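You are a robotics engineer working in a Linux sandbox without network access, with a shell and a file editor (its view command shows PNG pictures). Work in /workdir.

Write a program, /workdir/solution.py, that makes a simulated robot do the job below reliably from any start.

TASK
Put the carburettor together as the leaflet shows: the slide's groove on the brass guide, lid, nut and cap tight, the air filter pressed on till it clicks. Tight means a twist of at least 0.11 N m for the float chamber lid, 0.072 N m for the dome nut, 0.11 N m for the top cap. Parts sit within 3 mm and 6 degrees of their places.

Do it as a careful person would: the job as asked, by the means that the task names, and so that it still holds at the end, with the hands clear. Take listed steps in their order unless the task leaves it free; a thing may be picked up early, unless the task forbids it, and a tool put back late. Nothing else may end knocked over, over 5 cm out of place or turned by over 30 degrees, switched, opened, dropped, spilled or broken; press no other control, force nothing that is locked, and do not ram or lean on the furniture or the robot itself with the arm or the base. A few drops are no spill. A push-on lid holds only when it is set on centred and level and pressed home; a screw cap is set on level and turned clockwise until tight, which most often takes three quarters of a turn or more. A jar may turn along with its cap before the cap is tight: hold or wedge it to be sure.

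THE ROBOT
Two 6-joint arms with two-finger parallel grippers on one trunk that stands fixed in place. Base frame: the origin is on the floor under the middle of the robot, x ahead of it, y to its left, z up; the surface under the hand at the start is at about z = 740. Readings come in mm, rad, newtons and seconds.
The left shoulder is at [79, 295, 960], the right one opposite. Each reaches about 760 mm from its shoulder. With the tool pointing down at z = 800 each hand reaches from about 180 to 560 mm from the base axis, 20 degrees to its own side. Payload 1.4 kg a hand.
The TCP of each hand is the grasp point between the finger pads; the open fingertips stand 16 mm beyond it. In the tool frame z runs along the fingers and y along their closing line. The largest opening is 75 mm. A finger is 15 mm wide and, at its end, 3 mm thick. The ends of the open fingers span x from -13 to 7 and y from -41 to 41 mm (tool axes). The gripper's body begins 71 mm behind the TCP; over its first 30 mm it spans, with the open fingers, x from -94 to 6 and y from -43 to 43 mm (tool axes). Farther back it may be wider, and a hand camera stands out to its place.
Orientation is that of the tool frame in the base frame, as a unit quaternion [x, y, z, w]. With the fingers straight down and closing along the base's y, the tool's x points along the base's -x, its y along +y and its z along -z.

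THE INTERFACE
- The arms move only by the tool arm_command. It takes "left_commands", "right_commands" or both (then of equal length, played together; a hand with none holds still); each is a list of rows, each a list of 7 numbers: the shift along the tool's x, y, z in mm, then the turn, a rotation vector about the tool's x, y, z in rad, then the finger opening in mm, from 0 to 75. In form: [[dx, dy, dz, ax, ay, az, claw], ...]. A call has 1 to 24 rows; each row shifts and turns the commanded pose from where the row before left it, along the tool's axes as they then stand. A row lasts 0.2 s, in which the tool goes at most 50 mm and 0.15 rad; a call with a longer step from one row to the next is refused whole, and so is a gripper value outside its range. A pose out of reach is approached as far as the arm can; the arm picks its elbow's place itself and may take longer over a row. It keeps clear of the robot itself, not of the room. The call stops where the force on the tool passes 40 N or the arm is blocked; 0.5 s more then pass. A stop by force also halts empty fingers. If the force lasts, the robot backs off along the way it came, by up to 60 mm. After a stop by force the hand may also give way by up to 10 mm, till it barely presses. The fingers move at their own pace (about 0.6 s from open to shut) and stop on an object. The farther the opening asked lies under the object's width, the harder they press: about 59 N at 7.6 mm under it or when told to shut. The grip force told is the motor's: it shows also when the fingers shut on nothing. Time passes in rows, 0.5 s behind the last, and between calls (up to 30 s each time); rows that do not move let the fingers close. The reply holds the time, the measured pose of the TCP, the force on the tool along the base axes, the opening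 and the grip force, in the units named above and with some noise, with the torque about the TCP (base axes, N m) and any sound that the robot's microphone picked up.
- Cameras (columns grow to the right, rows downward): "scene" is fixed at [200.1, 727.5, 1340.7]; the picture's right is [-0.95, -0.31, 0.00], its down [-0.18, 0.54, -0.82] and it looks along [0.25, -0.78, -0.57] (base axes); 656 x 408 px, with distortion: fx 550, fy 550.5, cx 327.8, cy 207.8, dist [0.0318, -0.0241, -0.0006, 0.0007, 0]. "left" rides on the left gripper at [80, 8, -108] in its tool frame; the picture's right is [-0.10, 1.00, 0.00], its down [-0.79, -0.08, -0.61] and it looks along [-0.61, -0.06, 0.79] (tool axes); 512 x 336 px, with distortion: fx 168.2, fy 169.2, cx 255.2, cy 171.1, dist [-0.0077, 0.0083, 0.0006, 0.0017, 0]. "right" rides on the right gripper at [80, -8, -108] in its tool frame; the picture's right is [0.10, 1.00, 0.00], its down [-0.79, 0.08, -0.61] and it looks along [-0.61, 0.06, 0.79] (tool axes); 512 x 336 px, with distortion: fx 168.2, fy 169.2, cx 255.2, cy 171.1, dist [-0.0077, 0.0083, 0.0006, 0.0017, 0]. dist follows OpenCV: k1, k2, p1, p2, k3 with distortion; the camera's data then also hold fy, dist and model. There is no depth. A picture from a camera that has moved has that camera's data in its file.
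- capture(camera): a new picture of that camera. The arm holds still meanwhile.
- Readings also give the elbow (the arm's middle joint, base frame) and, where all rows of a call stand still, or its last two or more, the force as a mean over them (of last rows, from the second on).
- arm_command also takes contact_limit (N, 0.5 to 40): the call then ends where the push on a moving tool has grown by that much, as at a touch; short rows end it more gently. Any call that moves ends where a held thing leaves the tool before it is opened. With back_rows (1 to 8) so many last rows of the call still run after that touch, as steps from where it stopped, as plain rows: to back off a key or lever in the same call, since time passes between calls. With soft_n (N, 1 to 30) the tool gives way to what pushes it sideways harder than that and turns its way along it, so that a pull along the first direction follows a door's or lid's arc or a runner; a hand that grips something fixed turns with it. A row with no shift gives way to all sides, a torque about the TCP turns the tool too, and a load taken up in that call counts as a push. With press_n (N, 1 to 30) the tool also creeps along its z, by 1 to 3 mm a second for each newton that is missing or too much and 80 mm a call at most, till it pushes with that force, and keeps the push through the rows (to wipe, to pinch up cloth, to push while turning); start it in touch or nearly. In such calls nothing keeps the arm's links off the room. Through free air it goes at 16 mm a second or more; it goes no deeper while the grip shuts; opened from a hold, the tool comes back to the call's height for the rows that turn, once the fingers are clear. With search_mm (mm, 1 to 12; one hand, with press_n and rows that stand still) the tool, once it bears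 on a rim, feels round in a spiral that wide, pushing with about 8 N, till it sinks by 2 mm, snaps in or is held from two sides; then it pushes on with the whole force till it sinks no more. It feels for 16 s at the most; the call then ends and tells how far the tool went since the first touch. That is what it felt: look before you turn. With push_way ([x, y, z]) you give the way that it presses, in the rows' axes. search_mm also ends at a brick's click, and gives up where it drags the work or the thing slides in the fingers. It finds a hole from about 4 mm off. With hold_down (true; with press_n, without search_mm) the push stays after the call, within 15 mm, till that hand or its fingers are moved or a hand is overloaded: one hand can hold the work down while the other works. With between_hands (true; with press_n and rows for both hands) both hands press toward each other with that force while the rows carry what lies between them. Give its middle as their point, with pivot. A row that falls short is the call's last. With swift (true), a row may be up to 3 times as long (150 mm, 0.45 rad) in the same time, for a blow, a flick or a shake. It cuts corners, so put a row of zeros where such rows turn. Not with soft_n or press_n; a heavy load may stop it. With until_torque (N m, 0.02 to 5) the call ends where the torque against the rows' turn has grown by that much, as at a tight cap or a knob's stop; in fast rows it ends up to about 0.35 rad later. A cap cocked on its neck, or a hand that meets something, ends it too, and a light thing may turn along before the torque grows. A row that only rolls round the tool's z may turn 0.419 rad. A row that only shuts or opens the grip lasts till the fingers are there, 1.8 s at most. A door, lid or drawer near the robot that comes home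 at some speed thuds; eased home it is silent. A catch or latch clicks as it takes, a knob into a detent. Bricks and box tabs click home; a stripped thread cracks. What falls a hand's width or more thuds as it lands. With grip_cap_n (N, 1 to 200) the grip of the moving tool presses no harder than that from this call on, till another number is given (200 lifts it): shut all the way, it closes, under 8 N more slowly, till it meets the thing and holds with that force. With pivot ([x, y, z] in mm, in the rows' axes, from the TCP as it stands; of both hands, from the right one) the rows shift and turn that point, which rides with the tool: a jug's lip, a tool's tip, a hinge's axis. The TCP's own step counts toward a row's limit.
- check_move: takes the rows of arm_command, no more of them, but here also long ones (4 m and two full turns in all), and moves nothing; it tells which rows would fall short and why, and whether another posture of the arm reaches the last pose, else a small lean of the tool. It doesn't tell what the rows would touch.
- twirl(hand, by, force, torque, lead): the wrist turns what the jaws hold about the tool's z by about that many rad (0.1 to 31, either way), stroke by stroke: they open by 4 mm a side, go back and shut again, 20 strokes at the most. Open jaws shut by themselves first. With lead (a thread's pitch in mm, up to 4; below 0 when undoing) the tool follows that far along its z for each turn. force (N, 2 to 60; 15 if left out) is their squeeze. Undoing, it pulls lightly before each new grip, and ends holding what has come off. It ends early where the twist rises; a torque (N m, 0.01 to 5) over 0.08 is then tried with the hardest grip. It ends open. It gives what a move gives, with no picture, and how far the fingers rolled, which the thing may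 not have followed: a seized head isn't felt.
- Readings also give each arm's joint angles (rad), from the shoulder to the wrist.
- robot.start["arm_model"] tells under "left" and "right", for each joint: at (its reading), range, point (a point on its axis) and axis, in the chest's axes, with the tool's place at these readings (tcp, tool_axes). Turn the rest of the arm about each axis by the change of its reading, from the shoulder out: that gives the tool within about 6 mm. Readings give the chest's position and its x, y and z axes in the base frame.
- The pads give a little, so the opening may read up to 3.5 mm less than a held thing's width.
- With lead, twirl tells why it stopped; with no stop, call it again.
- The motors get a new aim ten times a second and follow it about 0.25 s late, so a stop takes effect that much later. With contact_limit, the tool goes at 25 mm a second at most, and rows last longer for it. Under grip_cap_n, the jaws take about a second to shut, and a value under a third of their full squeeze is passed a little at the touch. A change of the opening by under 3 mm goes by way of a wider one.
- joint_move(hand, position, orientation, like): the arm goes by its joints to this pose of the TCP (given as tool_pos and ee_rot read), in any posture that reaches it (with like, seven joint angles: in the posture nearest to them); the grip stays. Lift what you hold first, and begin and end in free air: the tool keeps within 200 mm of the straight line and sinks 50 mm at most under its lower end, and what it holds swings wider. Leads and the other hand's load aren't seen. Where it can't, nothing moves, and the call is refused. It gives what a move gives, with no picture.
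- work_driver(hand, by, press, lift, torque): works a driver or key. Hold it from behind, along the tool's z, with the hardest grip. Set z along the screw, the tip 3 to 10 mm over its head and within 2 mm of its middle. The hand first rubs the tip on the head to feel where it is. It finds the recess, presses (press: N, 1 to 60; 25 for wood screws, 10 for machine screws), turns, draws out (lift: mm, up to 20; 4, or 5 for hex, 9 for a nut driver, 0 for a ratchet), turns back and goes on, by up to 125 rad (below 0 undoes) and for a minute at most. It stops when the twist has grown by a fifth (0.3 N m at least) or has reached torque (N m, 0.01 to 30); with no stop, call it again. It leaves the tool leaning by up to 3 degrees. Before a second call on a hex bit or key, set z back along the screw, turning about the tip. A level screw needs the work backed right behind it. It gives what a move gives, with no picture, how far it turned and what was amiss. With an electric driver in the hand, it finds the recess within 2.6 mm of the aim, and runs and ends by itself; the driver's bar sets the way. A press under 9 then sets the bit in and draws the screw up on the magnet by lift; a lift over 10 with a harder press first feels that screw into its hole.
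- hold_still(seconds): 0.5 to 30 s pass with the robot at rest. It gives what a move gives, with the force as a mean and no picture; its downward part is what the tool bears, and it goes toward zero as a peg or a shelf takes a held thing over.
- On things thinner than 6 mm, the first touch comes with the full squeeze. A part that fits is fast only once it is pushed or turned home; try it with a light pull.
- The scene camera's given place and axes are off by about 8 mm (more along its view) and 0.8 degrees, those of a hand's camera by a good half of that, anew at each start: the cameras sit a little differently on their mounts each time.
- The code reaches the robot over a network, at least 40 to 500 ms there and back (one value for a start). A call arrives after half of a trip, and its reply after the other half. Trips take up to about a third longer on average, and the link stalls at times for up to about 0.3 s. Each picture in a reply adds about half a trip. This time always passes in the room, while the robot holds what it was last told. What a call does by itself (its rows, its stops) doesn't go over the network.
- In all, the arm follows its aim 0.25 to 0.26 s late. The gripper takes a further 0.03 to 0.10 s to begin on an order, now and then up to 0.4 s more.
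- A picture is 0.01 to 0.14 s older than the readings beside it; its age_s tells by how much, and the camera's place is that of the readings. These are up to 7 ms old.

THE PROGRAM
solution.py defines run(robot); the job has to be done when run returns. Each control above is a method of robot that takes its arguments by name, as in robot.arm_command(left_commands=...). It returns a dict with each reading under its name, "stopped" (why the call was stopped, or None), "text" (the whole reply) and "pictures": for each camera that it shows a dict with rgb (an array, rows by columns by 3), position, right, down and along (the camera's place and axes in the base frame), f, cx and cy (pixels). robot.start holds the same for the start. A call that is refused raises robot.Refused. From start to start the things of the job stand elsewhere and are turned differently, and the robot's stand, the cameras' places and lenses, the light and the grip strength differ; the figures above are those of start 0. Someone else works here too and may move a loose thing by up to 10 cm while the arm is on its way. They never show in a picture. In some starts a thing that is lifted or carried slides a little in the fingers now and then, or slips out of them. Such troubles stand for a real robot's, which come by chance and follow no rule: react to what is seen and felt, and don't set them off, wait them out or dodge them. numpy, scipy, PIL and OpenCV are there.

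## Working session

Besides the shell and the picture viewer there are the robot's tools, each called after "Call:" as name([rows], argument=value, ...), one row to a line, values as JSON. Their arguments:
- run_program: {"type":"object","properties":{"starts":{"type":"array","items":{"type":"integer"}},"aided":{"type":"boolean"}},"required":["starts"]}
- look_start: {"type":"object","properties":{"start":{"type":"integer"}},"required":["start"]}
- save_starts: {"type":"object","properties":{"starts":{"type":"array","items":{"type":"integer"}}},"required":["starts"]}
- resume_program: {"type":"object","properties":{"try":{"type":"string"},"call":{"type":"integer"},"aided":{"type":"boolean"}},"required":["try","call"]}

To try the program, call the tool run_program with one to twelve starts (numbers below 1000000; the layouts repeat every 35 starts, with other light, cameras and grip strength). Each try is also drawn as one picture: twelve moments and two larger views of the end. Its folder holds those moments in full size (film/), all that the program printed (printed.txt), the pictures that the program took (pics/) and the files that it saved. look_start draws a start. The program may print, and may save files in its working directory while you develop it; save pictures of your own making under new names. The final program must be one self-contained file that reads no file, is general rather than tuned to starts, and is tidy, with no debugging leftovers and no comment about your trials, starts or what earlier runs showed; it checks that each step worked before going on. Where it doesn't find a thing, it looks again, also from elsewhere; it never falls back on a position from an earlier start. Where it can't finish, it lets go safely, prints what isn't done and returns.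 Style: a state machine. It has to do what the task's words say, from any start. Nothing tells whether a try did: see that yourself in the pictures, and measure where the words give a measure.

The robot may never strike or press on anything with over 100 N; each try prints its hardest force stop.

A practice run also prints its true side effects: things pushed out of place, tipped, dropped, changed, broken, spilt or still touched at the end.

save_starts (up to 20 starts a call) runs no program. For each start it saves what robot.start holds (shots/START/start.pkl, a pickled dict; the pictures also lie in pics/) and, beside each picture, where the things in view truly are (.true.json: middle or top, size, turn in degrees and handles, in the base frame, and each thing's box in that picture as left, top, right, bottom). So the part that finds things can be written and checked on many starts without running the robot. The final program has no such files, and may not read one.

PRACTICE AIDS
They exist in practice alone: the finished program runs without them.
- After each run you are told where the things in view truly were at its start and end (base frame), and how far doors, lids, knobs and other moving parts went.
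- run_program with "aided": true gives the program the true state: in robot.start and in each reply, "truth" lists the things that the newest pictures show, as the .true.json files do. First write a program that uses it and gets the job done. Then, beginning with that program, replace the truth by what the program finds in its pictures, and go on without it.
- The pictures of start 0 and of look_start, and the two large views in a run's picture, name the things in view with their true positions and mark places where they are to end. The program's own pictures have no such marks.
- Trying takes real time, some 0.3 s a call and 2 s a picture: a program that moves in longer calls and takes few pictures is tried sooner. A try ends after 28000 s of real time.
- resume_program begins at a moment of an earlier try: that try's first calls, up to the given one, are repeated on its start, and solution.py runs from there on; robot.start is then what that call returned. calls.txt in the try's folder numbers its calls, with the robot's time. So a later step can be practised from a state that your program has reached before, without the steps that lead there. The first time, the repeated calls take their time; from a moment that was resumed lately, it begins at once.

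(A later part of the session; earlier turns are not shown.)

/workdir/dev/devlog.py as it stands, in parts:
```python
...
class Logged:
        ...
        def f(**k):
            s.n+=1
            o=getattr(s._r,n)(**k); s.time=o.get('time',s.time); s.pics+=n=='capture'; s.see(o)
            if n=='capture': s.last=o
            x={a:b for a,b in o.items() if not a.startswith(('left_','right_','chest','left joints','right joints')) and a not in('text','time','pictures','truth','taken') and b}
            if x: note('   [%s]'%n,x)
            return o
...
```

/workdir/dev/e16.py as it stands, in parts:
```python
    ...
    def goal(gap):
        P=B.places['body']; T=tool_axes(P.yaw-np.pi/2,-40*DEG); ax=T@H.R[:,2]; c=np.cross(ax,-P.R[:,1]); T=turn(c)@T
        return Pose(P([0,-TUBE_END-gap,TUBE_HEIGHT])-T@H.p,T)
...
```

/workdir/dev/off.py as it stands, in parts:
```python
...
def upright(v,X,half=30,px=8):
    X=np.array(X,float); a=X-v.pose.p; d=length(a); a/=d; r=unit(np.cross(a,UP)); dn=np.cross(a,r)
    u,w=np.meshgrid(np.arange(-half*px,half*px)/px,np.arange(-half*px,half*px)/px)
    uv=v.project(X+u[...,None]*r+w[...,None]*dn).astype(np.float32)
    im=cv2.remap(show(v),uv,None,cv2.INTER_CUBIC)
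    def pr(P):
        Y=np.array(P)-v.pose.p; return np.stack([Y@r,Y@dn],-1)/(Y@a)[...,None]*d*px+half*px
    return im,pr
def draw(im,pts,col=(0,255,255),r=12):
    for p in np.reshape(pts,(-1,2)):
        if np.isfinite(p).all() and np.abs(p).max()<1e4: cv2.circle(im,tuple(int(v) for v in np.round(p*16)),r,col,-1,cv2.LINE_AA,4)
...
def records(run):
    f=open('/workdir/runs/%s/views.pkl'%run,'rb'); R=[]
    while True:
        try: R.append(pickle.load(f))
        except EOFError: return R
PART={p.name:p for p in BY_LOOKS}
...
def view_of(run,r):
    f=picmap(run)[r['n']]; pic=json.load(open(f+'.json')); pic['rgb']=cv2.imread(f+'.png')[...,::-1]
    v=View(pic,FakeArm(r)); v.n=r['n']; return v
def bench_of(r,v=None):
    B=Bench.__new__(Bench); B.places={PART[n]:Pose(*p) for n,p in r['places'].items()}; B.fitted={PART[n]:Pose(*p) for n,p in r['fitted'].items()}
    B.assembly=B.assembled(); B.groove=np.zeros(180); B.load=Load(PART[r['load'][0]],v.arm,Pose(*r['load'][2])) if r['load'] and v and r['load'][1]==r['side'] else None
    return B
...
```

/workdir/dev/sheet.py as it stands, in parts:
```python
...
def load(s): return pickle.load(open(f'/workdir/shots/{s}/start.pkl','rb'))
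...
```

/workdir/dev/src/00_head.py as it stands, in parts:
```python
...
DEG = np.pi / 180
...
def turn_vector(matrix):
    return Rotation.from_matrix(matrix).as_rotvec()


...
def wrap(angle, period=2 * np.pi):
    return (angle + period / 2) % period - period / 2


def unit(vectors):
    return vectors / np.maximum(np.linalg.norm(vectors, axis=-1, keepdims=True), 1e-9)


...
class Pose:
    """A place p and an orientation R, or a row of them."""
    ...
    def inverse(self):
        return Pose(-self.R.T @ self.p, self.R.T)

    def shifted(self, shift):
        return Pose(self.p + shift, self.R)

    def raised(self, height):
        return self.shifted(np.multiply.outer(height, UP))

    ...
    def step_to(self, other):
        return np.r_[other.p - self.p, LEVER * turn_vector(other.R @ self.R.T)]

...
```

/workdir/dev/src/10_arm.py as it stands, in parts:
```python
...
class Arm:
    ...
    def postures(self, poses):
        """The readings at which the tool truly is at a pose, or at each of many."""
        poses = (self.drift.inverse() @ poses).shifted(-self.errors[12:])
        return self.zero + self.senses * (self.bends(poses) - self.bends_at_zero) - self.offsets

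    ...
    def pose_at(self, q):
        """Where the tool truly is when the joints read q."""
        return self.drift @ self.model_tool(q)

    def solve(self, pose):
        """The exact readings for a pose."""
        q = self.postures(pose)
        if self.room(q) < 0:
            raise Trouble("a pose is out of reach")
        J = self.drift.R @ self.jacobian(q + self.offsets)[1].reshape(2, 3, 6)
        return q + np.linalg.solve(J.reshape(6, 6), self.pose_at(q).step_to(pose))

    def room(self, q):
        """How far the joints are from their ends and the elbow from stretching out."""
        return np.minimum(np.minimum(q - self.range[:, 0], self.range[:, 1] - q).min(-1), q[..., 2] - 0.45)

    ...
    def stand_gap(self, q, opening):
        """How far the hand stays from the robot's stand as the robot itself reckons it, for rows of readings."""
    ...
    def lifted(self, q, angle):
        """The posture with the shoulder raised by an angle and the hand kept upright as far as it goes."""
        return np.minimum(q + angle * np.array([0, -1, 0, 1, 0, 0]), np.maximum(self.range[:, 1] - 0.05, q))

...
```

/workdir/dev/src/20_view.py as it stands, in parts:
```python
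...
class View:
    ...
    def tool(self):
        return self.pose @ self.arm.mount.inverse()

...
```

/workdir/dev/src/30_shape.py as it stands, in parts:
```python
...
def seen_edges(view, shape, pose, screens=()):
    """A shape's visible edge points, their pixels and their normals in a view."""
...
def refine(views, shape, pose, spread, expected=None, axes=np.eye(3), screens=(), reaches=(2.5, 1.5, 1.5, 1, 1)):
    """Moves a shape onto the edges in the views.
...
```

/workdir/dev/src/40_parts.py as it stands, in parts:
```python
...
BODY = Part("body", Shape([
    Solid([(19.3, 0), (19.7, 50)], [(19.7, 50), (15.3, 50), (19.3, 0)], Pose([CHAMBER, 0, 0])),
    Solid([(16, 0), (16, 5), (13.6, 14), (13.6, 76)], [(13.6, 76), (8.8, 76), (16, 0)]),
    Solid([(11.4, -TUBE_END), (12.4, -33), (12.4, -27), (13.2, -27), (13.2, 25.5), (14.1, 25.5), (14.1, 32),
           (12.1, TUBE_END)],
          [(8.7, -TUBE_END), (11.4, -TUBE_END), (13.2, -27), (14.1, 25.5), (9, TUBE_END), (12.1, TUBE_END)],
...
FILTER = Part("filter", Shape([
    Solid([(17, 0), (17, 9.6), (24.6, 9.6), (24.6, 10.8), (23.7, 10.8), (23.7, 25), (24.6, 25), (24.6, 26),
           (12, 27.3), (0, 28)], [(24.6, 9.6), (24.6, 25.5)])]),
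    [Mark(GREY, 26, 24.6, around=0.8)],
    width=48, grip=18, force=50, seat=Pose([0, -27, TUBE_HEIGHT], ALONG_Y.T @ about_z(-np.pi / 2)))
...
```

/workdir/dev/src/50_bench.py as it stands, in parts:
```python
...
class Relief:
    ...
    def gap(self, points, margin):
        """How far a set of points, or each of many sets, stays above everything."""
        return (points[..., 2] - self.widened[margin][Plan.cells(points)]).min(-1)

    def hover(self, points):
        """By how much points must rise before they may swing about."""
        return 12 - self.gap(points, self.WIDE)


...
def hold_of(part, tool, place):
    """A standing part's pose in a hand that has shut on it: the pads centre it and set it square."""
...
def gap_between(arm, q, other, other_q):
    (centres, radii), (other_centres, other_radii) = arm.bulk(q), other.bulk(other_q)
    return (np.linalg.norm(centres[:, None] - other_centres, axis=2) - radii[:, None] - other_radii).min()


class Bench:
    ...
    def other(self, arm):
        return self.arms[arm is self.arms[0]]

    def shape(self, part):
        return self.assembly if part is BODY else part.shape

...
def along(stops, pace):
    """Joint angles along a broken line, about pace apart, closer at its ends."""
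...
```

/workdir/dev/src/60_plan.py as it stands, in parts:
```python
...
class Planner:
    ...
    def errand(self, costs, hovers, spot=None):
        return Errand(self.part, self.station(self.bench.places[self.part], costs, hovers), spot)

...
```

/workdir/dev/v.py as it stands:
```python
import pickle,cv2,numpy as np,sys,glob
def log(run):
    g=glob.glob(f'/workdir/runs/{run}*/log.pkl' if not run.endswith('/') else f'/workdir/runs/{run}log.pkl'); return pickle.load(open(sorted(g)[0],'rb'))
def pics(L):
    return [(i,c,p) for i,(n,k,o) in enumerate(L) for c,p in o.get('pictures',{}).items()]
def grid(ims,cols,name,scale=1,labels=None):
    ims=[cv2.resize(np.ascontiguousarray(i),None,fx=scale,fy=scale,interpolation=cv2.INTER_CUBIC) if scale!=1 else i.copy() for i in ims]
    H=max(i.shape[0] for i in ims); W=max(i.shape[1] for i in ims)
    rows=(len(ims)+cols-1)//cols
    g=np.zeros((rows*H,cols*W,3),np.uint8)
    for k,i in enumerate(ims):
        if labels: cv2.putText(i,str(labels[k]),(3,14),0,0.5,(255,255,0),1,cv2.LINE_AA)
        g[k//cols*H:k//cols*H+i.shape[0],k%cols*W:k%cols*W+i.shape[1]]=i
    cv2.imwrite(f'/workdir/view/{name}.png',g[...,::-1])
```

```bash
cd /workdir/runs; awk '$1>=445 && $1<=560' 034_start0/log.txt | cut -c1-170 | grep -v "^ *[0-9]* *[0-9]* *search" | head -75
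```

```text
 446   886    sight body [-0.1  0.3 -0. ] 0.48 vs(6.8 -0.5 0.0 y-0)
 446   886    stroke 119 along 0 turned 2150 proud 1.6 share 0.49 op 12.9 z 832.8 lag [ 16. -20.   1.  -9.  10. -16.] [7.4, -4.6, 10.1] 0.14 TRUE(nut 442,142 z72 y33 t0) 
 446   886 REGRIP nut
 448   894    grip miss [-0.1  0.4 -1.2]
 450   896 SCREW nut
 454   901    sight body [-0.3 -0.3 -1.6] 0.52 vs(7.2 -0.1 0.0 y0)
 454   901    stroke 57 along 34 turned 2174 proud 2.0 share 0.67 op 12.9 z 833.1 lag [ 22.   7.  -4.  10. -13. -41.] [-0.9, -0.5, 25.2] 0.41 TRUE(nut 442,143 z72 y-25 t0
 454   901 CHECK nut
 456   904    sight body [-0.  -0.1 -0.1] 0.51 vs(7.2 -0.2 0.0 y-0)
 456   904    CHECKED nut proud 2.6 share 0.66 TRUE(nut 442,143 z72 y-25 t0) TRUE(bod 421,159 z0 y133 t0)
 456   904 CHOOSE slide
 456   904 STRAIGHTEN slide
 458   907    sight body [0.  0.1 0. ] 0.54 vs(7.2 -0.2 0.0 y-0)
 458   907    spout -2.2 TRUE(uni 447,138 z61 y132 t0) TRUE(bod 421,159 z0 y133 t0)
 458   907 CHOOSE slide
 458   907    errand slide left lean 0 None
 458   907 FETCH slide
 460   914    sight slide [ 0.  -0.4  0. ] 0.35 vs(5.3 0.0 -0.5 y3)
 460   914    groove 0 conf 4.07
 462   916    sight slide [-0.3  0.4  0. ] 0.40 vs(5.0 0.4 -0.5 y3)
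 462   916    groove -2 conf 5.78
 465   922    grip miss [-0.2 -0.3  0.1]
 467   925    opening 16.3 22.3
 471   929    groove 0 conf 6.32
 471   929    load slide [-0.  -0.2 -0. ] 0.29 vs(5.4 0.9 0.0 y1)
 471   929 CARRY slide
 473   934    groove 0 conf 6.32
 473   934    load slide [-0. -0.  0.] 0.52 vs(6.1 0.7 -0.0 y1)
 473   934    sight body [ 0.  -0.  -0.2] 0.53 vs(7.2 -0.2 0.0 y-0)
 473   934 INSERT slide
 475   936    sight body [-0.1 -0.2  0.4] 0.44 vs(7.2 -0.3 0.0 y0)
 475   936    aim [ 1.9 -1.7  2.2]
 479   941    sight body [ 0.2 -0.  -0.1] 0.47 vs(7.3 -0.4 0.0 y0)
 479   941    aim [ 0.6  0.3 -0.9]
 480   943    entered [ 0.7  0.4 -1.1]
 485   948    sight body [-0.2 -0.3  0.5] 0.45 vs(7.3 -0.6 0.0 y-0)
 485   948    inserted [  0.7   0.2 -15.4] vs(6.2 0.8 0.1 y0)
 487   951 CHECK slide
 489   952    sight body [ 0.   0.2 -0.3] 0.46 vs(7.2 -0.5 0.0 y-1)
 489   952    CHECKED slide proud 0.0 share 0.00 TRUE(sli 410,176 z24 y133 t0) TRUE(bod 421,159 z0 y134 t0)
 489   952 CHOOSE spring
 489   952    errand spring right lean 0 (array([360.,   0.]), 0)
 489   952 FETCH spring
 495   972    sight spring [0.1 0.1 0. ] 0.72 vs(6.1 -0.9 0.0)
 497   975    sight spring [ 0.1 -0.2  0. ] 0.70 vs(6.1 -1.2 0.0)
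 501   983    grip miss [1.  1.4 2.6]
 503   987    opening 11.0 18.9
 507   990    load spring [0.2 0.3 0. ] 0.33 vs(5.6 -0.9 -0.5 TILT2)
 507   990 SET_DOWN spring
 510   998    load spring [0.  0.2 0. ] 0.37 vs(6.2 0.2 -0.2)
 516  1008    stood [362.3   1.2 739.8] missing 1.8
 520  1012    sight spring [-0.2 -1.   0. ] 0.61 vs(5.1 -0.9 0.0)
 520  1012 CHOOSE spring
 520  1012    errand spring left lean 0 None
 520  1012 FETCH spring
 525  1031    sight spring [0.1 0.4 0. ] 0.61 vs(5.1 -0.5 0.0)
 527  1034    sight spring [-0.  -0.2  0. ] 0.66 vs(5.1 -0.6 0.0)
 531  1041    grip miss [-0.8  2.2  0.3]
 533  1045    opening 11.8 16.1
 537  1049    load spring [-0.2 -0.2 -0. ] 0.46 vs(5.6 0.0 0.3)
 537  1049 CARRY spring
 539  1054    load spring [ 0.2 -0.1 -0. ] 0.36 vs(6.1 0.2 0.4)
 539  1054    sight body [-0.2  0.1  0.4] 0.59 vs(7.1 -0.3 0.0 y-0)
 539  1054 INSERT spring
 541  1056    sight body [ 0.  -0.  -0.1] 0.58 vs(7.1 -0.3 0.0 y-1)
 541  1056    aim [0.9 1.2 2.6]
 545  1063    sight body [-0.1  0.1  0.1] 0.57 vs(7.0 -0.2 0.0 y-0)
 545  1063    aim [-0.3 -0.2 -0.1]
 546  1064    entered [-0.4 -0.3 -0.3]
 550  1068    sight body [-0.   0.1 -0.2] 0.55 vs(6.9 -0.2 0.0 y-1)
 550  1068    inserted [ -0.6  -0.6 -13.3] vs(6.1 0.8 0.7)
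 552  1071 CHECK spring
 554  1073    sight body [ 0.1 -0.1  0.2] 0.55 vs(7.0 -0.2 0.0 y-0)
 554  1073    CHECKED spring proud 1.9 share 0.42 TRUE(spr 411,176 z54 y-71 t0) TRUE(bod 421,159 z0 y134 t0)
 554  1073 CHOOSE cap
```

```bash
cd /workdir/runs; awk '$1>=745' 034_start0/log.txt | cut -c1-170 | head -70; grep -h CHECKED 034_*/log.txt | awk '{print $4,$6,$8}' | sort | tr '\n' ';'
```

```text
 745  1424    sight body [-0.   0.1 -0.5] 0.52 vs(7.6 -0.9 0.0 y-1)
 745  1424    stroke 119 along 0 turned 948 proud 0.9 share 0.69 op 32.3 z 829.9 lag [ 18. -15.   1. -17.  20.  -9.] [7.3, -3.1, 10.6] 0.07 TRUE(cap 410,179 z70 y-170 t0)
 745  1424 REGRIP cap
 748  1433    grip miss [ 0.3 -0.2 -0.2]
 750  1436 SCREW cap
 754  1443    sight body [-0.6  0.9 -0.6] 0.45 vs(6.8 -0.1 0.0 y-0)
 754  1443    stroke 106 along 1 turned 1053 proud 0.4 share 0.59 op 32.3 z 829.0 lag [ 18. -12.   1. -17.  16.  -8.] [4.5, -2.1, 10.3] 0.11 TRUE(cap 409,180 z70 y83 t0) 
 754  1443 REGRIP cap
 755  1448    grip miss [-1.  -0.8 -0.1]
 757  1451 SCREW cap
 761  1456    sight body [ 1.  -0.2 -4.2] 0.52 vs(6.5 -0.2 0.0 y-0)
 761  1456    stroke 54 along 28 turned 1079 proud 0.3 share 0.70 op 33.1 z 827.9 lag [ 22. -10.   3. -26. -23. -33.] [5.6, -2.6, 24.0] 0.3 TRUE(cap 406,185 z70 y29 t0) 
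 761  1456 CHECK cap
 763  1459    sight body [ 0.  -0.1  0.1] 0.51 vs(6.6 -0.4 0.0 y-0)
 763  1459    CHECKED cap proud 0.3 share 0.68 TRUE(cap 406,185 z70 y29 t0) TRUE(bod 406,164 z0 y101 t0)
 763  1459 CHOOSE filter
 763  1459    errand body left lean 0 (array([370., 120.]), 150)
 763  1459 FETCH filter
 765  1462    sight body [-0.3 -0.1  0.3] 0.54 vs(6.3 -0.5 0.0 y-0)
 767  1465    sight body [ 0.2 -0.   0.1] 0.55 vs(6.6 -0.5 0.0 y0)
 770  1471    grip miss [ 0.   0.2 -0.2]
 772  1473    opening 32.3 58.9
 776  1477    load body [-0.2 -0.5  0. ] 0.52 vs(6.4 -1.1 0.1 y-0)
 776  1477 SET_DOWN filter
 778  1481    load body [ 0.2 -0.1 -0. ] 0.56 vs(6.7 -0.3 -0.1 y-1)
 783  1490    stood [365.  120.7 740.7] missing 2.7
 787  1494    sight body [-0.7  1.4  0.1] 0.53 vs(6.6 -0.8 0.0 y-1)
 787  1494 CHOOSE filter
 787  1494    errand filter left lean 50 None
 787  1494 FETCH filter
 790  1504    sight filter [-0.5 -0.1  0. ] 0.74 vs(5.6 -0.0 0.0)
 792  1507    sight filter [1.8 0.3 0. ] 0.57 vs(7.4 0.3 0.0)
 796  1513    grip miss [-0.9  1.7 -0.6]
 798  1516    opening 47.1 45.0
 802  1520    load filter [ 6.9 -0.2  0. ] 0.55 vs(13.1 2.0 -0.0)
 802  1520 BRACE filter
 806  1534    load filter [-0.6 -0.1  0. ] 0.48 vs(6.5 0.4 -7.8 TILT89)
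 806  1534    sight body [-0.2  0.4  0.1] 0.53 vs(6.4 -0.3 0.0 y-0)
 809  1544    sight body [ 0.4  0.  -0.1] 0.45 vs(6.8 -0.3 0.0 y-1)
 811  1546    sight body [-0.1 -0.1 -0.1] 0.44 vs(6.7 -0.5 0.0 y-1)
 815  1552    braced 27.4
 815  1552 PUSH_ON filter
 817  1555    sight body [-0.2 -0.1  0. ] 0.43 vs(6.4 -0.5 0.0 y-1)
 819  1557    sight body [0.  0.1 0.1] 0.39 vs(6.5 -0.4 0.0 y-1)
 819  1557    search body [380.8 139. ] 0.11
 819  1557    aim [  1.6  15.3 -18.8] vs(6.1 0.5 -8.1 TILT91)
 825  1576    not located
 825  1576    sight body [ 1.4  3.6 10.9] 0.07 vs(19.2 16.3 0.0 y-19)
 825  1576    search body [422.4  89.9] 0.04
 825  1576    search body None 0.00
 825  1576 TROUBLE PUSH_ON the body is not where it was
 825  1576 RECOVER filter
 825  1576 TROUBLE RECOVER a pose is out of reach
 825  1576 RECOVER filter
 825  1576 TROUBLE RECOVER a pose is out of reach
 825  1576 RECOVER filter
 825  1576 TROUBLE RECOVER a pose is out of reach
 825  1576 FINISH filter
cap 0.3 0.68;float 0.0 0.00;float 0.0 0.00;float 0.0 0.00;float 0.0 0.00;float 0.0 0.00;float 0.0 0.00;lid 0.6 0.73;lid 0.7 0.58;lid 0.7 0.64;lid 0.7 0.66;lid 0.8 0.65;lid 0.8 0.78;nut 2.0 0.54;nut 2.0 0.71;nut 2.5 0.54;nut 2.6 0.65;nut 2.6 0.66;slide 0.0 0.00;slide 0.0 0.00;spring -1.7 0.28;spring 1.9 0.42;union -0.0 0.55;union -0.1 0.72;union -0.2 0.76;union -0.4 0.68;union 0.1 0.63;union 0.3 0.69;
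```

```bash
cd /workdir/runs; for s in 5 27 2; do echo == $s; grep -E "CHECKED union|TROUBLE|spout|combed|inserted|stroke.*nut" 034_start$s/log.txt | awk '/CHECKED union/{f=1} f' | sed -E 's/proud.* op/op/; s/lag.*TRUE\(nut/TRUE(nut/; s/TRUE//g' | cut -c1-130 | awk '!/stroke/ || NR%5==0 || /along [1-9][0-9]/' | head -22; done
```

```text
== 5
 297   562    CHECKED union proud -0.2 share 0.76 (uni 414,-41 z61 y-105 t0) (bod 410,-73 z0 y-104 t0)
 337   627    inserted [-0.8  0.1  0.8] vs(14.1 1.0 1.8)
 358   673    stroke 119 along -0 turned 359 op 13.0 z 836.5 (nut 413,-46 z77 y-133 t0) (uni 415,-39 z61 y-115 t0)
 401   767    stroke 119 along -0 turned 955 op 13.3 z 832.9 (nut 411,-46 z75 y-13 t0) (uni 414,-39 z61 y-113 t0)
 450   872    stroke 119 along -0 turned 1553 op 13.0 z 831.3 (nut 409,-46 z74 y110 t0) (uni 411,-39 z61 y-111 t0)
 493   966    stroke 119 along 0 turned 2149 op 13.0 z 831.8 (nut 409,-46 z72 y-129 t0) (uni 412,-38 z61 y-111 t0)
 500   980    stroke 58 along 33 turned 2174 op 13.0 z 829.6 (nut 413,-43 z72 y173 t0) (uni 419,-38 z61 y-145 t0)
 504   986    spout -10.0 (uni 419,-38 z61 y-145 t0) (bod 398,-64 z0 y-134 t0)
 514  1007    combed 6.1 [-0.3  1.3  2.1]
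 526  1044    spout -10.8 (uni 416,-34 z61 y-128 t0) (bod 404,-64 z0 y-117 t0)
 532  1055    combed 5.4 [-0.4  2.4  2.7]
 542  1087    spout -10.7 (uni 416,-36 z61 y-114 t0) (bod 411,-69 z0 y-102 t0)
 552  1106    combed 7.0 [ 0.4 -3.8  4.8]
 556  1112    spout -11.3 (uni 409,-42 z61 y-109 t0) (bod 408,-75 z0 y-98 t0)
 567  1131 TROUBLE STRAIGHTEN the right arm stopped: stopped in row 2 (right hand): the held thing left the tool; the commanded po
 574  1139    spout -0.3 (uni 406,-41 z61 y-96 t0) (bod 412,-74 z0 y-85 t0)
 596  1187 TROUBLE SET_DOWN the left arm stopped: row 3 (row 3: the arm is stretched; short by 11.0 mm and 0.017 rad)
 596  1187 TROUBLE RECOVER a pose is out of reach
 596  1187 TROUBLE RECOVER a pose is out of reach
== 27
 305   613    CHECKED union proud 0.3 share 0.69 (uni 390,-38 z61 y147 t0) (bod 360,-24 z0 y147 t0)
 330   655    inserted [-0.4 -0.5 -0.4] vs(-10.1 5.2 0.6)
 351   702    stroke 119 along 0 turned 358 op 13.2 z 833.1 (nut 384,-34 z77 y14 t0) (uni 389,-37 z61 y150 t0)
 398   806    stroke 119 along -0 turned 954 op 13.2 z 833.3 (nut 383,-34 z75 y134 t0) (uni 389,-37 z61 y150 t0)
 444   907    stroke 119 along 0 turned 1551 op 13.2 z 830.8 (nut 379,-33 z74 y-106 t0) (uni 384,-37 z61 y148 t0)
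 467   958 TROUBLE REGRIP the right arm stopped: stopped in row 1 (right hand): the force on the tool passed its limit at 40 N (th
 490  1000    stroke 120 along -0 turned 2029 op 13.2 z 829.7 (nut 378,-34 z72 y131 t0) (uni 384,-38 z61 y138 t0)
 507  1036    stroke 57 along 29 turned 2176 op 13.2 z 828.3 (nut 374,-37 z72 y-46 t0) (uni 380,-40 z61 y150 t0)
 512  1046    spout 34.3 (uni 380,-40 z61 y150 t0) (bod 359,-15 z0 y116 t0)
 519  1060    combed 7.0 [-1.8  0.2  1.1]
 529  1092    spout 34.8 (uni 380,-35 z61 y95 t0) (bod 389,-4 z0 y61 t0)
 536  1105 TROUBLE STRAIGHTEN the left arm stopped: stopped in row 2 (left hand): the held thing left the tool; the commanded pose
 545  1120    spout 35.1 (uni 373,-34 z61 y61 t0) (bod 397,-13 z0 y26 t0)
 555  1140    combed 7.0 [-0.2  1.8  1. ]
 594  1232    spout 35.3 (uni 333,-16 z61 y153 t0) (bod 311,7 z0 y119 t0)
 604  1252    combed 7.4 [-0.5  0.3  2.3]
 610  1264    spout 35.1 (uni 328,-15 z61 y114 t0) (bod 326,17 z0 y80 t0)
 620  1284    combed 6.7 [-0.4  0.5  3.9]
 622  1287 TROUBLE CHOOSE the slide makes no headway
== 2
 368   694    CHECKED union proud -0.0 share 0.55 (uni 448,39 z61 y-154 t0) (bod 425,16 z0 y-137 t0)
 414   783    inserted [-0.6 -1.  -0.4] vs(11.3 0.6 0.6)
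 438   834    stroke 119 along -0 turned 358 op 15.0 z 836.0 (nut 440,36 z77 y46 t0) (uni 443,41 z61 y-126 t0)
 486   940    stroke 119 along -1 turned 955 op 15.0 z 833.4 (nut 438,36 z75 y167 t0) (uni 442,42 z61 y-124 t0)
 531  1040    stroke 119 along -0 turned 1551 op 15.0 z 833.7 (nut 437,37 z74 y-69 t0) (uni 441,43 z61 y-123 t0)
 576  1142    stroke 119 along -0 turned 2148 op 15.0 z 831.4 (nut 436,38 z72 y55 t0) (uni 439,43 z61 y-122 t0)
 584  1161    stroke 58 along 25 turned 2181 op 14.4 z 829.3 (nut 439,39 z72 y3 t0) (uni 445,42 z61 y-149 t0)
 588  1167    spout 11.2 (uni 445,42 z61 y-149 t0) (bod 417,26 z0 y-159 t0)
 598  1187    combed 6.0 [-0.5 -1.1  1.2]
 635  1264    spout 11.0 (uni 326,-3 z61 y-141 t0) (bod 300,-23 z0 y-151 t0)
 643  1280    combed 6.0 [-0.2  0.2  2. ]
 649  1290    spout 10.8 (uni 327,-5 z61 y-152 t0) (bod 298,-19 z0 y-162 t0)
 660  1311 TROUBLE STRAIGHTEN the right arm stopped: stopped in row 2 (right hand): the held thing left the tool; the commanded po
 669  1324    spout 11.9 (uni 326,-5 z61 y-164 t0) (bod 294,-12 z0 y-176 t0)
 679  1344    combed 6.3 [-0.4 -1.2  1.5]
 688  1372    spout 11.4 (uni 325,-3 z61 y-178 t0) (bod 292,-2 z0 y169 t0)
 698  1390    combed 6.6 [-0.6 -1.1  2.3]
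 700  1394 TROUBLE CHOOSE the slide makes no headway
 740  1516    spout 13.2 (uni 324,-4 z61 y167 t0) (bod 293,6 z0 y153 t0)
 750  1534    combed 6.3 [-2.2  3.1  4.4]
 758  1548    spout 14.0 (uni 314,-7 z61 y162 t0) (bod 284,6 z0 y149 t0)
 768  1568    combed 6.6 [ 1.6 -3.1  1.2]
```

```bash
cd /workdir/dev; cat > t24.py <<'E'
from off import *
for run in sys.argv[1:]:
    last=None; out=[]
    for r in records(run):
        T=r['truth']
        if 'union' in T and 'body' in T and T['union']['foot_top_z'][0]>790:
            d=round(wrap((T['union']['yaw']-T['body']['yaw'])*DEG)/DEG)
            if last is None or abs(d-last)>1: out.append('%d %s/%s %d z%d'%(r['n'],r['state'][:4],r['step'][:3],d,T['union']['foot_top_z'][0]-740)); last=d
    print(run,'; '.join(out))
E
python t24.py 034_start{0,5,12,27,2,3}; awk '$1>=455 && $1<=480' ../runs/034_start27/log.txt | cut -c1-150;  awk '$1>=350 && $1<=368' ../runs/034_start2/log.txt | cut -c1-150
```

```text
034_start0 242 CARR/uni 1 z107; 296 INSE/nut -1 z61
034_start5 278 CARR/uni 0 z104; 319 INSE/nut -14 z61; 401 SCRE/nut -11 z61
034_start12 452 CARR/uni 0 z104; 484 SET_/nut -2 z104
034_start27 290 CARR/uni 0 z101; 325 INSE/nut 4 z61; 452 SCRE/nut 2 z61; 474 REAC/nut -6 z61; 500 SCRE/nut 35 z61
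034_start2 349 CARR/uni -23 z105; 351 INSE/uni -17 z83; 394 INSE/nut 2 z61; 429 SCRE/nut 10 z61; 447 SCRE/nut 12 z61; 584 SCRE/nut 10 z61; 667 STRA/sli 12 z61; 706 SURV/sli 14 z61
034_start3 321 CARR/uni 1 z104; 515 SCRE/nut 3 z61; 590 INSE/sli 1 z61
 455   934 SCREW nut
 459   941    sight body [-0.5  0.4 -0.2] 0.50 vs(-9.6 3.4 0.0 y1)
 459   941    stroke 119 along 0 turned 1790 proud 2.8 share 0.74 op 13.2 z 829.2 lag [ -5. -30.   8. -17.  -4.  22.] [6.4, 4.5, 9.3] 0.07 TRUE(nut 37
 459   941 REGRIP nut
 464   955    grip miss [-1.  -1.   1.4]
 466   958    [arm_command] {'stopped': 'stopped in row 1 (right hand): the force on the tool passed its limit at 40 N (the readings are from after th
 467   958    [joint_move] {'stops so far': '1, the hardest at 40 N'}
 467   958 TROUBLE REGRIP the right arm stopped: stopped in row 1 (right hand): the force on the tool passed its limit at 40 N (the readings are from 
 467   958 RECOVER nut
 468   960    [arm_command] {'stops so far': '1, the hardest at 40 N'}
 469   960    [arm_command] {'stops so far': '1, the hardest at 40 N'}
 470   962    [arm_command] {'stops so far': '1, the hardest at 40 N'}
 471   963    [arm_command] {'stops so far': '1, the hardest at 40 N'}
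 472   965    [arm_command] {'stops so far': '1, the hardest at 40 N'}
 472   965 CHOOSE nut
 472   965 REACH nut
 473   967    [arm_command] {'stops so far': '1, the hardest at 40 N'}
 474   967    sight body [ 0.6 -0.1  0. ] 0.39 vs(-10.1 4.3 0.0 y1)
 474   967    search body [329.9  -2.1] 0.13
 475   971    [arm_command] {'stops so far': '1, the hardest at 40 N'}
 476   971    sight body [ 0.1 -0.  -0.1] 0.42 vs(-10.0 4.2 0.0 y1)
 476   971 REGRIP nut
 477   973    [arm_command] {'stops so far': '1, the hardest at 40 N'}
 477   973    grip miss [-0.3 -0.   0.3]
 478   974    [arm_command] {'stops so far': '1, the hardest at 40 N'}
 479   976    [arm_command] {'stops so far': '1, the hardest at 40 N'}
 479   976 SCREW nut
 480   981    [arm_command] {'stops so far': '1, the hardest at 40 N'}
 351   669    sight body [-0.1 -0.1  0.1] 0.52 vs(12.0 0.2 0.0 y0)
 351   669    aim [-1.7  2.2  4.4]
 356   677    sight body [ 0.1 -0.1  0.1] 0.51 vs(12.1 0.1 0.0 y0)
 356   677    aim [-1.5 -0.3  5.1]
 357   679    entered [-0.4 -0.9  0.7]
 364   689    sight body [-0.1  0.  -0.2] 0.52 vs(12.0 0.1 0.0 y0)
 364   689    inserted [ -1.4   0.3 -17.5] vs(10.9 2.6 -0.1 y17)
 366   692 CHECK union
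 368   694    sight body [ 0.2 -0.1 -0. ] 0.52 vs(12.2 -0.0 0.0 y0)
 368   694    CHECKED union proud -0.0 share 0.55 TRUE(uni 448,39 z61 y-154 t0) TRUE(bod 425,16 z0 y-137 t0)
 368   694 CHOOSE nut
 368   694    errand nut left lean 0 None
 368   694 FETCH nut
```

```bash
cd /workdir/dev; cat > t25.py <<'E'
from off import *
run=sys.argv[1]; lo,hi=map(int,sys.argv[2:4]); tm={int(l.split()[0]):l.split()[1] for l in open('../runs/%s/calls.txt'%run)}
print('; '.join('%d(%s) %s %s/%s'%(r['n'],tm[r['n']],r['state'][:3],r['truth'].get('union',{}).get('yaw'),r['truth'].get('body',{}).get('yaw')) for r in records(run) if lo<=r['n']<=hi))
E
python t25.py 034_start5 285 360; python t25.py 034_start2 335 450;  python t25.py 034_start27 440 512; awk '$1>=330 && $1<=350' ../runs/034_start2/log.txt | cut -c1-150; cat > t26.py <<'E'
from off import *
run=sys.argv[1]; name=sys.argv[2]; ns=eval(sys.argv[3]); half=int(sys.argv[4]) if len(sys.argv)>4 else 40; ims=[]
R={r['n']:r for r in records(run)}
for n in ns:
    n=min(R,key=lambda k:abs(k-n)); r=R[n]; v=view_of(run,r); B=bench_of(r,v); P=PART[name]
    pose=B.load.pose if B.load and B.load.part is P else B.places.get(P) or B.places[BODY]@B.fitted.get(P,P.seat)
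    im,pr=upright(v,pose([0,0,P.shape.height/2]),half,160//half)
    if len(sys.argv)>5: draw(im,pr(pose(seen_edges(v,B.shape(P),pose)[0])),r=8)
    cv2.putText(im,str(n),(3,14),0,.5,(255,255,0)); ims.append(im)
grid(ims,min(len(ims),4),'a')
E
python t26.py 034_start2 union '[338,341,345,349,351,364,368,394]' 40 o
```

```text
286(548.0) INS -105.0/-104.0; 293(557.1) INS -105.0/-104.0; 297(561.7) CHE -105.0/-104.0; 299(567.5) FET -105.0/-104.0; 301(570.5) FET -105.0/-104.0; 308(581.4) FET -105.0/-104.0; 311(585.2) FET -105.0/-104.0; 314(592.7) CAR -105.0/-104.0; 316(594.8) INS -105.0/-104.0; 319(598.6) INS -116.0/-102.0; 325(608.0) INS -115.0/-102.0; 328(612.4) INS -115.0/-102.0; 337(626.7) INS -115.0/-102.0; 341(634.8) SCR -115.0/-102.0; 350(655.1) SCR -115.0/-102.0; 358(672.9) SCR -115.0/-102.0
337(644.1) FET -90.0/-137.0; 339(647.1) FET -90.0/-137.0; 343(652.4) FET -90.0/-137.0; 346(656.6) FET -90.0/-137.0; 349(666.9) CAR -160.0/-137.0; 351(669.5) INS -154.0/-137.0; 356(677.2) INS -154.0/-137.0; 364(689.4) INS -154.0/-137.0; 368(694.2) CHE -154.0/-137.0; 374(715.3) FET -154.0/-137.0; 376(718.3) FET -154.0/-137.0; 380(723.1) FET -154.0/-137.0; 383(727.3) FET -154.0/-137.0; 386(737.0) CAR -154.0/-137.0; 388(739.5) INS -154.0/-137.0; 394(748.2) INS -137.0/-139.0; 400(759.1) INS -137.0/-139.0; 404(765.8) INS -136.0/-138.0; 414(783.0) INS -135.0/-136.0; 418(791.4) SCR -135.0/-137.0; 429(815.5) SCR -126.0/-136.0; 438(834.5) SCR -126.0/-136.0; 447(854.1) SCR -124.0/-136.0
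444(907.2) SCR 148.0/145.0; 452(925.4) SCR 147.0/145.0; 459(941.3) SCR 147.0/144.0; 474(966.9) REA 138.0/144.0; 476(971.4) REA 138.0/144.0; 483(983.6) SCR 138.0/144.0; 490(1000.0) SCR 138.0/144.0; 500(1022.4) SCR 179.0/144.0; 507(1036.4) SCR 150.0/116.0; 509(1039.1) CHE 150.0/116.0; 512(1046.5) STR 150.0/116.0
 332   623 CHOOSE union
 332   623    errand union right lean 20 None
 332   623 FETCH union
 337   644    sight union [ 0.1  0.5 -0.1] 0.81 vs(12.0 -0.0 0.4 y1)
 339   647    sight union [ 0.  -0.4  0.7] 0.78 vs(11.9 -0.4 0.4 y1)
 340   649    grip miss [ 0.  -0.2 -0.4]
 342   652    opening 17.1 22.0
 346   656    load union [ 0.1  0.3 -0. ] 0.71 vs(12.1 -0.7 0.3 y2)
 346   656 CARRY union
 349   667    load union [ 3.3  0.1 -0. ] 0.33 vs(11.0 2.7 0.3 y17)
 349   667    sight body [-0.  0. -0.] 0.56 vs(12.1 0.3 0.0 y0)
 349   667 INSERT union
```

View /workdir/view/a.png

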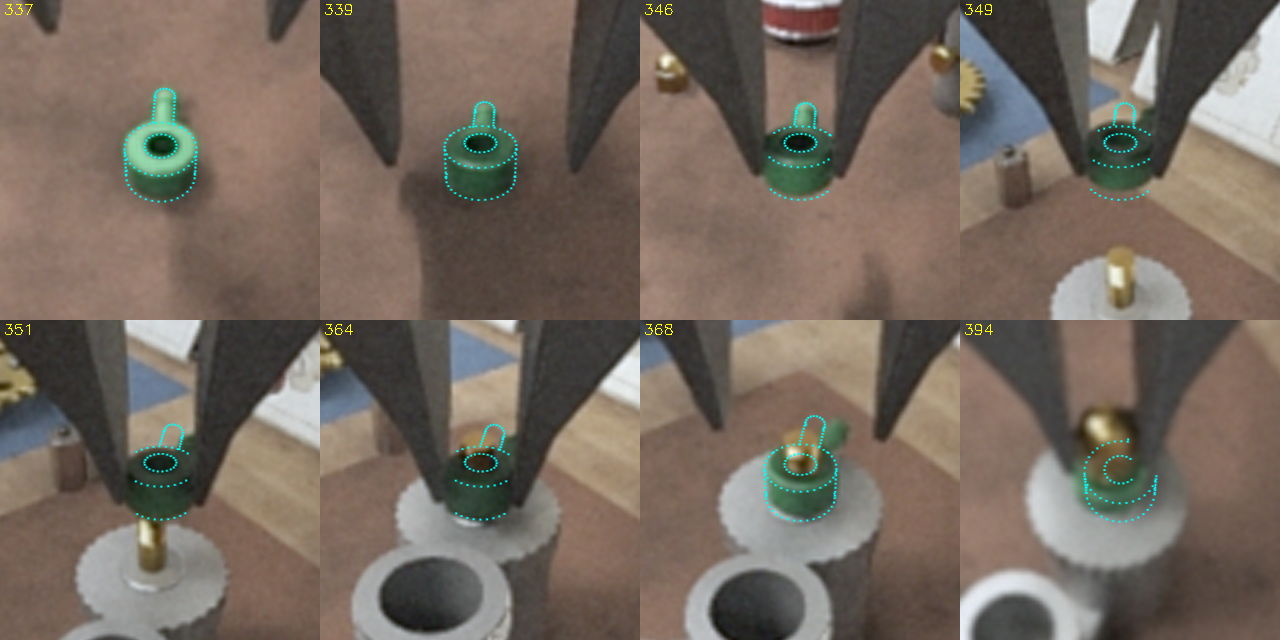

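```bash
cd /workdir/dev; cat >> off.py <<'E'
class _Dummy:
    Refused=KeyError
class _U(pickle.Unpickler):
    def persistent_load(s,i): return _Dummy() if i=='robot' else globals()[i[2:]]
def ck(run,n=None):
    fs=sorted(glob.glob('/workdir/runs/%s/ck*.pkl'%run)); f=fs[-1] if n is None else min(fs,key=lambda f:abs(int(f[-8:-4])-n))
    return _U(open(f,'rb')).load()[2]
E
cat > t27.py <<'E'
from off import *
J=ck(sys.argv[1],int(sys.argv[2])); B=J.bench; st=J.errand.grasp; arm=st.arm; other=B.other(arm); goal=st.pose.raised(st.hover)
print(J.errand.part.name,arm.side,'from',arm.pose.p,arm.q,'to',goal.p,arm.solve(goal),'other',other.pose.p)
relief,skin=B.relief(),B.skin(arm,40); start,end=arm.q,arm.solve(goal)
for lift in (0,.1,.3):
    path=[start]+along([start]+[arm.lifted(q,lift) for q in [start,end]]+[end],0.025); k=np.linspace(0,len(path)-1,14).astype(int)
    print(np.array([relief.gap(arm.pose_at(q)(skin),8) for q in path])[k].round(),arm.stand_gap(np.array(path),75)[k].round(),np.array([gap_between(arm,q,other,other.q) for q in path]).min().round(),sep='\n')
E
grep -h TROUBLE ../runs/034_start{12,27,2}/log.txt | grep "free way" | cut -c1-50; python t27.py 034_start12 505; python t27.py 034_start27 245;  awk '$1>=575' ../runs/034_start5/log.txt | cut -c1-150 | head -24; awk '$1>=629' ../runs/034_start3/log.txt | cut -c1-150 | head -40
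```

```text
 496   954 TROUBLE FETCH the right arm finds no fr
 500   960 TROUBLE FETCH the right arm finds no fr
 538  1072 TROUBLE FETCH the right arm finds no fr
 542  1090 TROUBLE FETCH the right arm finds no fr
 244   501 TROUBLE FETCH the left arm finds no fre
 328   616 TROUBLE FETCH the left arm finds no fre
nut right from [ 221.34 -302.47  981.15] [ 0.01 -0.32  2.07  1.33  1.55  0.01] to [267.19   0.33 826.6 ] [ 1.08  0.58  1.69  0.84  1.54 -0.76] other [229.81 300.04 982.59]
[225. 222. 217. 208. 181. 150. 125. 147. 142. 105.  82.  20.   5.  59.]
[ -5.   6.  20.  36.  53.  73.  97. 119. 120. 111. 100.  84.  63.  42.]
124.0
[225. 240. 237. 233. 226. 204. 174. 162. 177. 154.  87.  46.  50.  59.]
[ -5. -32. -15.   2.  22.  47.  72.  99. 120. 107.  92.  77.  58.  42.]
124.0
[225. 245. 259. 259. 258. 253. 246. 225. 223. 195. 134. 121.  58.  59.]
[ -5. -39. -41. -43. -27.   1.  32.  65.  98. 119.  99.  75.  58.  42.]
124.0
union right from [ 212.88 -302.24  982.62] [-0.01 -0.25  2.03  1.36  1.59  0.01] to [221.44 -59.02 804.43] [0.64 0.53 2.02 0.76 1.25 1.01] other [372.69 -28.8  827.65]
[221. 204. 184. 167. 173. 168. 153. 135. 119. 102.  85.  49.  32.  22.]
[  5.  14.  24.  36.  52.  70.  89. 106.  99.  91.  83.  74.  64.  54.]
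-36.0
[221. 242. 236. 218. 199. 195. 178. 162. 144. 126.  86.  66.  53.  22.]
[  5. -20.  -9.   5.  23.  46.  70.  94.  91.  80.  69.  59.  49.  54.]
-39.0
[221. 248. 263. 254. 243. 229. 215. 199. 183. 141. 122.  99.  58.  22.]
[  5. -27. -43. -38. -20.  11.  41.  73.  97.  78.  60.  41.  47.  54.]
-39.0
 580  1165    sight slide [-0.4  0.5  0. ] 0.58 vs(14.4 1.7 -0.5 y-4)
 580  1165    groove -10 conf 0.79
 580  1165 CHOOSE slide
 580  1165    errand slide left lean 35 (array([360.,   0.]), -45)
 580  1165 FETCH slide
 582  1168    sight slide [0.1 0.  0. ] 0.60 vs(14.5 1.8 -0.5 y-14)
 582  1168    groove 0 conf 2.23
 584  1171    sight slide [ 0.3 -0.4  0. ] 0.64 vs(14.8 1.4 -0.5 y-14)
 584  1171    groove -2 conf 3.86
 588  1177    grip miss [ 8.5 -4.2 15.7]
 590  1180    opening 16.2 22.7
 594  1184    not located
 594  1184    groove 0 conf 3.75
 594  1184    load slide [-0.2  0.1 -0. ] 0.55 vs(15.1 3.0 15.3 y-16 TILT5)
 594  1184 SET_DOWN slide
 595  1186    [arm_command] {'left hand out of reach, approached as far as the arm can': 'row 3 (row 3: the arm is stretched; short by 11.0 mm and 0.0
 596  1187 TROUBLE SET_DOWN the left arm stopped: row 3 (row 3: the arm is stretched; short by 11.0 mm and 0.017 rad)
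 596  1187 RECOVER slide
 596  1187 TROUBLE RECOVER a pose is out of reach
 596  1187 RECOVER slide
 596  1187 TROUBLE RECOVER a pose is out of reach
 596  1187 FINISH slide
 629  1410    sight body [-0.1 -0.   0.1] 0.50 vs(1.3 2.7 0.0 y-0)
 629  1410    CHECKED spring proud -1.7 share 0.28 TRUE(spr 310,72 z54 y-131 t0) TRUE(bod 316,51 z0 y113 t0)
 629  1410 CHOOSE cap
 629  1410    errand cap left lean 0 None
 629  1410 FETCH cap
 631  1416    sight cap [0.  0.4 0. ] 0.59 vs(1.5 2.6 0.5)
 633  1421    sight cap [-0.6 -0.1  0. ] 0.35 vs(0.9 2.5 0.5)
 633  1421    search cap [332.2 -34.5] 0.06
 633  1421    search cap [192.   26.1] 0.05
 637  1431    grip miss [0.1 0.1 2. ]
 639  1434    opening 32.2 40.7
 643  1440    load cap [ 0.2 -0.8 -0. ] 0.65 vs(2.4 2.7 0.8)
 643  1440 CARRY cap
 646  1449    load cap [ 0.1 -0.3 -0. ] 0.65 vs(1.1 3.4 1.3)
 646  1449    sight body [ 0.5 -0.2  0.1] 0.39 vs(1.8 2.4 0.0 y-0)
 646  1449    search body [315.8  74.9] 0.17
 646  1449 INSERT cap
 648  1455    sight body [ 0.4  0.  -0.3] 0.31 vs(3.6 2.9 0.0 y-3)
 648  1455    search body [295.   59.5] 0.11
 649  1460 CARRY cap
 651  1462    load cap [-0.1  0.  -0. ] 0.58 vs(1.2 2.9 0.5)
 651  1462    sight body [-0.2 -2.4  2. ] 0.14 vs(-6.4 -9.3 0.0 y32)
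 651  1462    search body [309.   79.3] 0.07
 651  1462    search body [183.2  14.7] 0.12
 651  1462 CARRY cap
 651  1462 SET_DOWN cap
 651  1462 TROUBLE SET_DOWN there is no spot for the cap
 651  1462 RECOVER cap
 654  1473 SET_DOWN cap
 654  1473 TROUBLE SET_DOWN there is no spot for the cap
 654  1473 RECOVER cap
 657  1479 SET_DOWN cap
 657  1479 TROUBLE SET_DOWN there is no spot for the cap
 657  1479 RECOVER cap
 660  1485 SET_DOWN cap
 660  1485 TROUBLE SET_DOWN there is no spot for the cap
 660  1485 FINISH cap
```

```bash
cd /workdir/dev; python - <<'E'
from off import *
for r in records('034_start5'):
    if r['n']>=578:
        v=Pose(*r['pose'])@Pose(*r['mount']).inverse(); print(r['n'],r['q'].round(2),v.p.round(1),r['truth'].get('slide',{}).get('centre'),r['truth'].get('slide',{}).get('tilt'))
J=ck('034_start5'); a=J.bench.arms[0]; print(a.range.T,a.q,a.aim,a.bias,a.friction,a.solve(J.errand.grasp.pose),J.errand.grasp.pose.p)
E
python t26.py 034_start0 filter '[790,792,799,802,806,817,819]' 50 o
```

```text
580 [ 0.48  1.21  0.66  0.72  1.49 -0.09] [607.5  11.8 818.1] [589.0, 4.0, 757.0] 0
582 [ 0.49  1.2   0.67  0.7   1.55 -0.02] [608.9  10.1 819.9] [589.0, 4.0, 757.0] 0
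584 [ 0.49  1.19  0.78  0.56  1.55 -0.01] [612.3   5.4 802.4] [589.0, 4.0, 757.0] 0
591 [ 0.49  1.25  0.74  0.59  1.52 -0.05] [604.3   4.4 776.7] [588.0, 3.0, 757.0] 0
594 [ 0.49  1.29  0.29  0.88  1.51 -0.05] [628.8  -7.5 885.4] [615.0, -11.0, 850.0] 5
[[-2.58 -1.54  0.03 -1.54  0.03 -2.06]
 [ 3.02  2.06  3.05  1.54  3.11  2.06]] [ 0.49  1.29  0.26  1.01  1.52 -0.05] [ 0.49  1.31  0.29  0.99  1.52 -0.05] [ 0.   -0.03  0.03 -0.03 -0.    0.  ] [0.02 0.05 0.02 0.03 0.02 0.02] [ 0.5   1.2   0.85  0.53  1.54 -0.01] [598.32   8.42 774.19]
```

View /workdir/view/a.png

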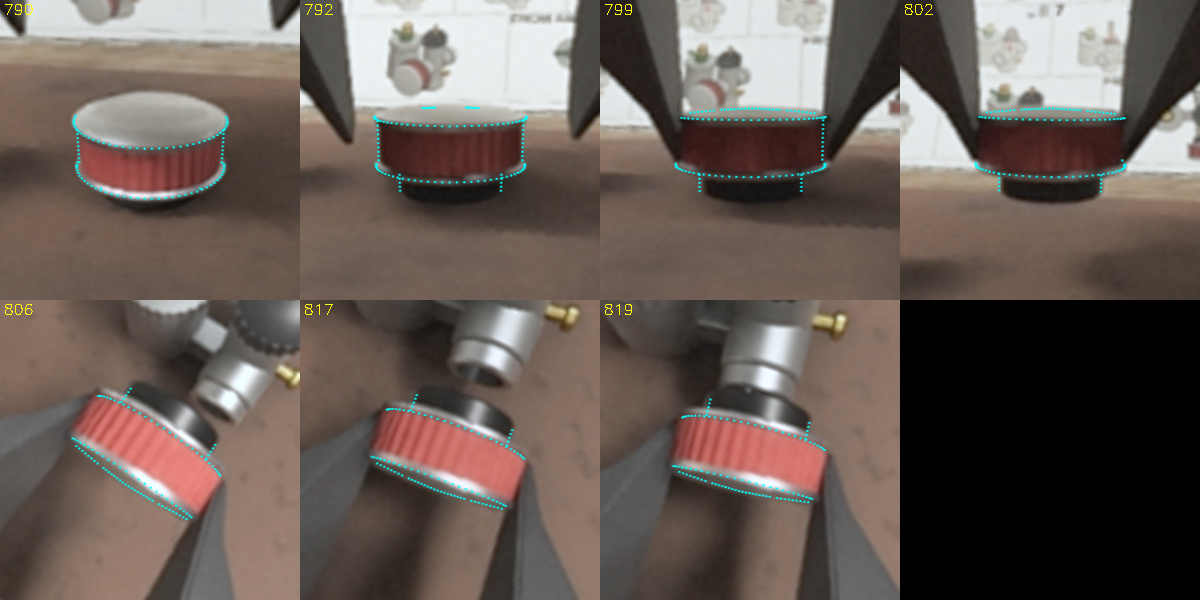

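```bash
cd /workdir/dev; python - <<'E'
from off import *
J=ck('034_start5'); B=J.bench; a=B.arms[0]; r=[r for r in records('034_start5') if r['n']==591][0]
p=a.pose_at(r['q']); print(p.p, (Pose(*r['pose'])@Pose(*r['mount']).inverse()).p, a.drift.p, turn_vector(a.drift.R)/DEG,a.errors)
for h in (0,12,40,60,80,100,110): print(h,a.postures(p.raised(h)),a.room(a.postures(p.raised(h))).round(2))
print(B.relief().hover(p(B.skin(a,None))))
R={r['n']:r for r in records('034_start0')}; run='034_start0'
B0=bench_of(R[792]); place=B0.places[FILTER]; v=view_of(run,R[799]); hold=hold_of(FILTER,v.tool,place)
def vs(r,pose): return (pose([0,0,14])-r['truth']['filter']['centre']).round(1)
for n in (802,806,817,819):
    v=view_of(run,R[n]); pose=v.tool@hold; across=unit(np.cross(v.tool.R[:,1],pose.R[:,2])); axes=np.c_[across,np.cross(pose.R[:,2],across),pose.R[:,2]]
    for d in (-3,0,3):
        q,sh=refine([v],FILTER.shape,pose.shifted(d*across),(3,.3,2,0,0,0),axes=axes); print(n,d,vs(R[n],pose),(pose.step_to(q)[:3]@axes).round(1),'%.2f'%sh,vs(R[n],q))
ims=[]
for n in (809,811):
    v=view_of(run,R[n]); ims.append(upright(v,bench_of(R[n]).places[BODY]([0,0,45]),60,4)[0])
grid(ims,2,'a')
E
```

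```text
[604.56   6.77 776.76] [604.3    4.37 776.66] [0. 0. 0.] [0. 0. 0.] [-0.16 -0.24 -0.96 -9.05  6.26  3.34  0.27 -0.   -0.15  0.26 -0.26  0.06 -1.39 -1.01  0.98]
0 [ 0.49  1.25  0.74  0.59  1.52 -0.05] 0.29
12 [ 0.49  1.24  0.73  0.62  1.52 -0.05] 0.28
40 [ 0.49  1.21  0.67  0.71  1.52 -0.05] 0.22
60 [ 0.49  1.21  0.59  0.79  1.52 -0.05] 0.14
80 [ 0.49  1.22  0.48  0.88  1.52 -0.05] 0.03
100 [ 0.49  1.3   0.25  1.04  1.52 -0.05] -0.2
110 [ 0.49  1.28  0.25  1.06  1.52 -0.05] -0.2
11.929011554903582
802 -3 [4.6 0.1 0. ] [-8.4 -0.2  0.9] 0.53 [-3.4 -2.2  0.9]
802 0 [4.6 0.1 0. ] [ 3.4 -0.4  0.6] 0.53 [8.  0.5 0.6]
802 3 [4.6 0.1 0. ] [ 5.3 -0.3  0.4] 0.56 [9.8 1.1 0.5]
806 -3 [6.  0.6 0.2] [ 4.3 -0.  -1.9] 0.55 [ 5.2 -1.1 -4. ]
806 0 [6.  0.6 0.2] [3.8 0.1 0.7] 0.54 [ 6.4  1.2 -3.6]
806 3 [6.  0.6 0.2] [ 4.2 -0.   0.7] 0.54 [ 6.5  1.2 -3.9]
817 -3 [5.9 1.1 0.4] [ 4.8 -0.  -1.9] 0.53 [ 4.9 -0.6 -4.3]
817 0 [5.9 1.1 0.4] [3.3 0.1 0.8] 0.57 [ 6.2  1.8 -2.9]
817 3 [5.9 1.1 0.4] [4.  0.  0.8] 0.58 [ 6.2  1.8 -3.6]
819 -3 [6.  0.6 0. ] [-10.    0.2   1.3] 0.44 [ 6.8  1.8 10. ]
819 0 [6.  0.6 0. ] [-9.3  0.1  1.2] 0.43 [6.8 1.7 9.3]
819 3 [6.  0.6 0. ] [3.9 0.1 0.8] 0.58 [ 6.2  1.3 -3.9]
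```

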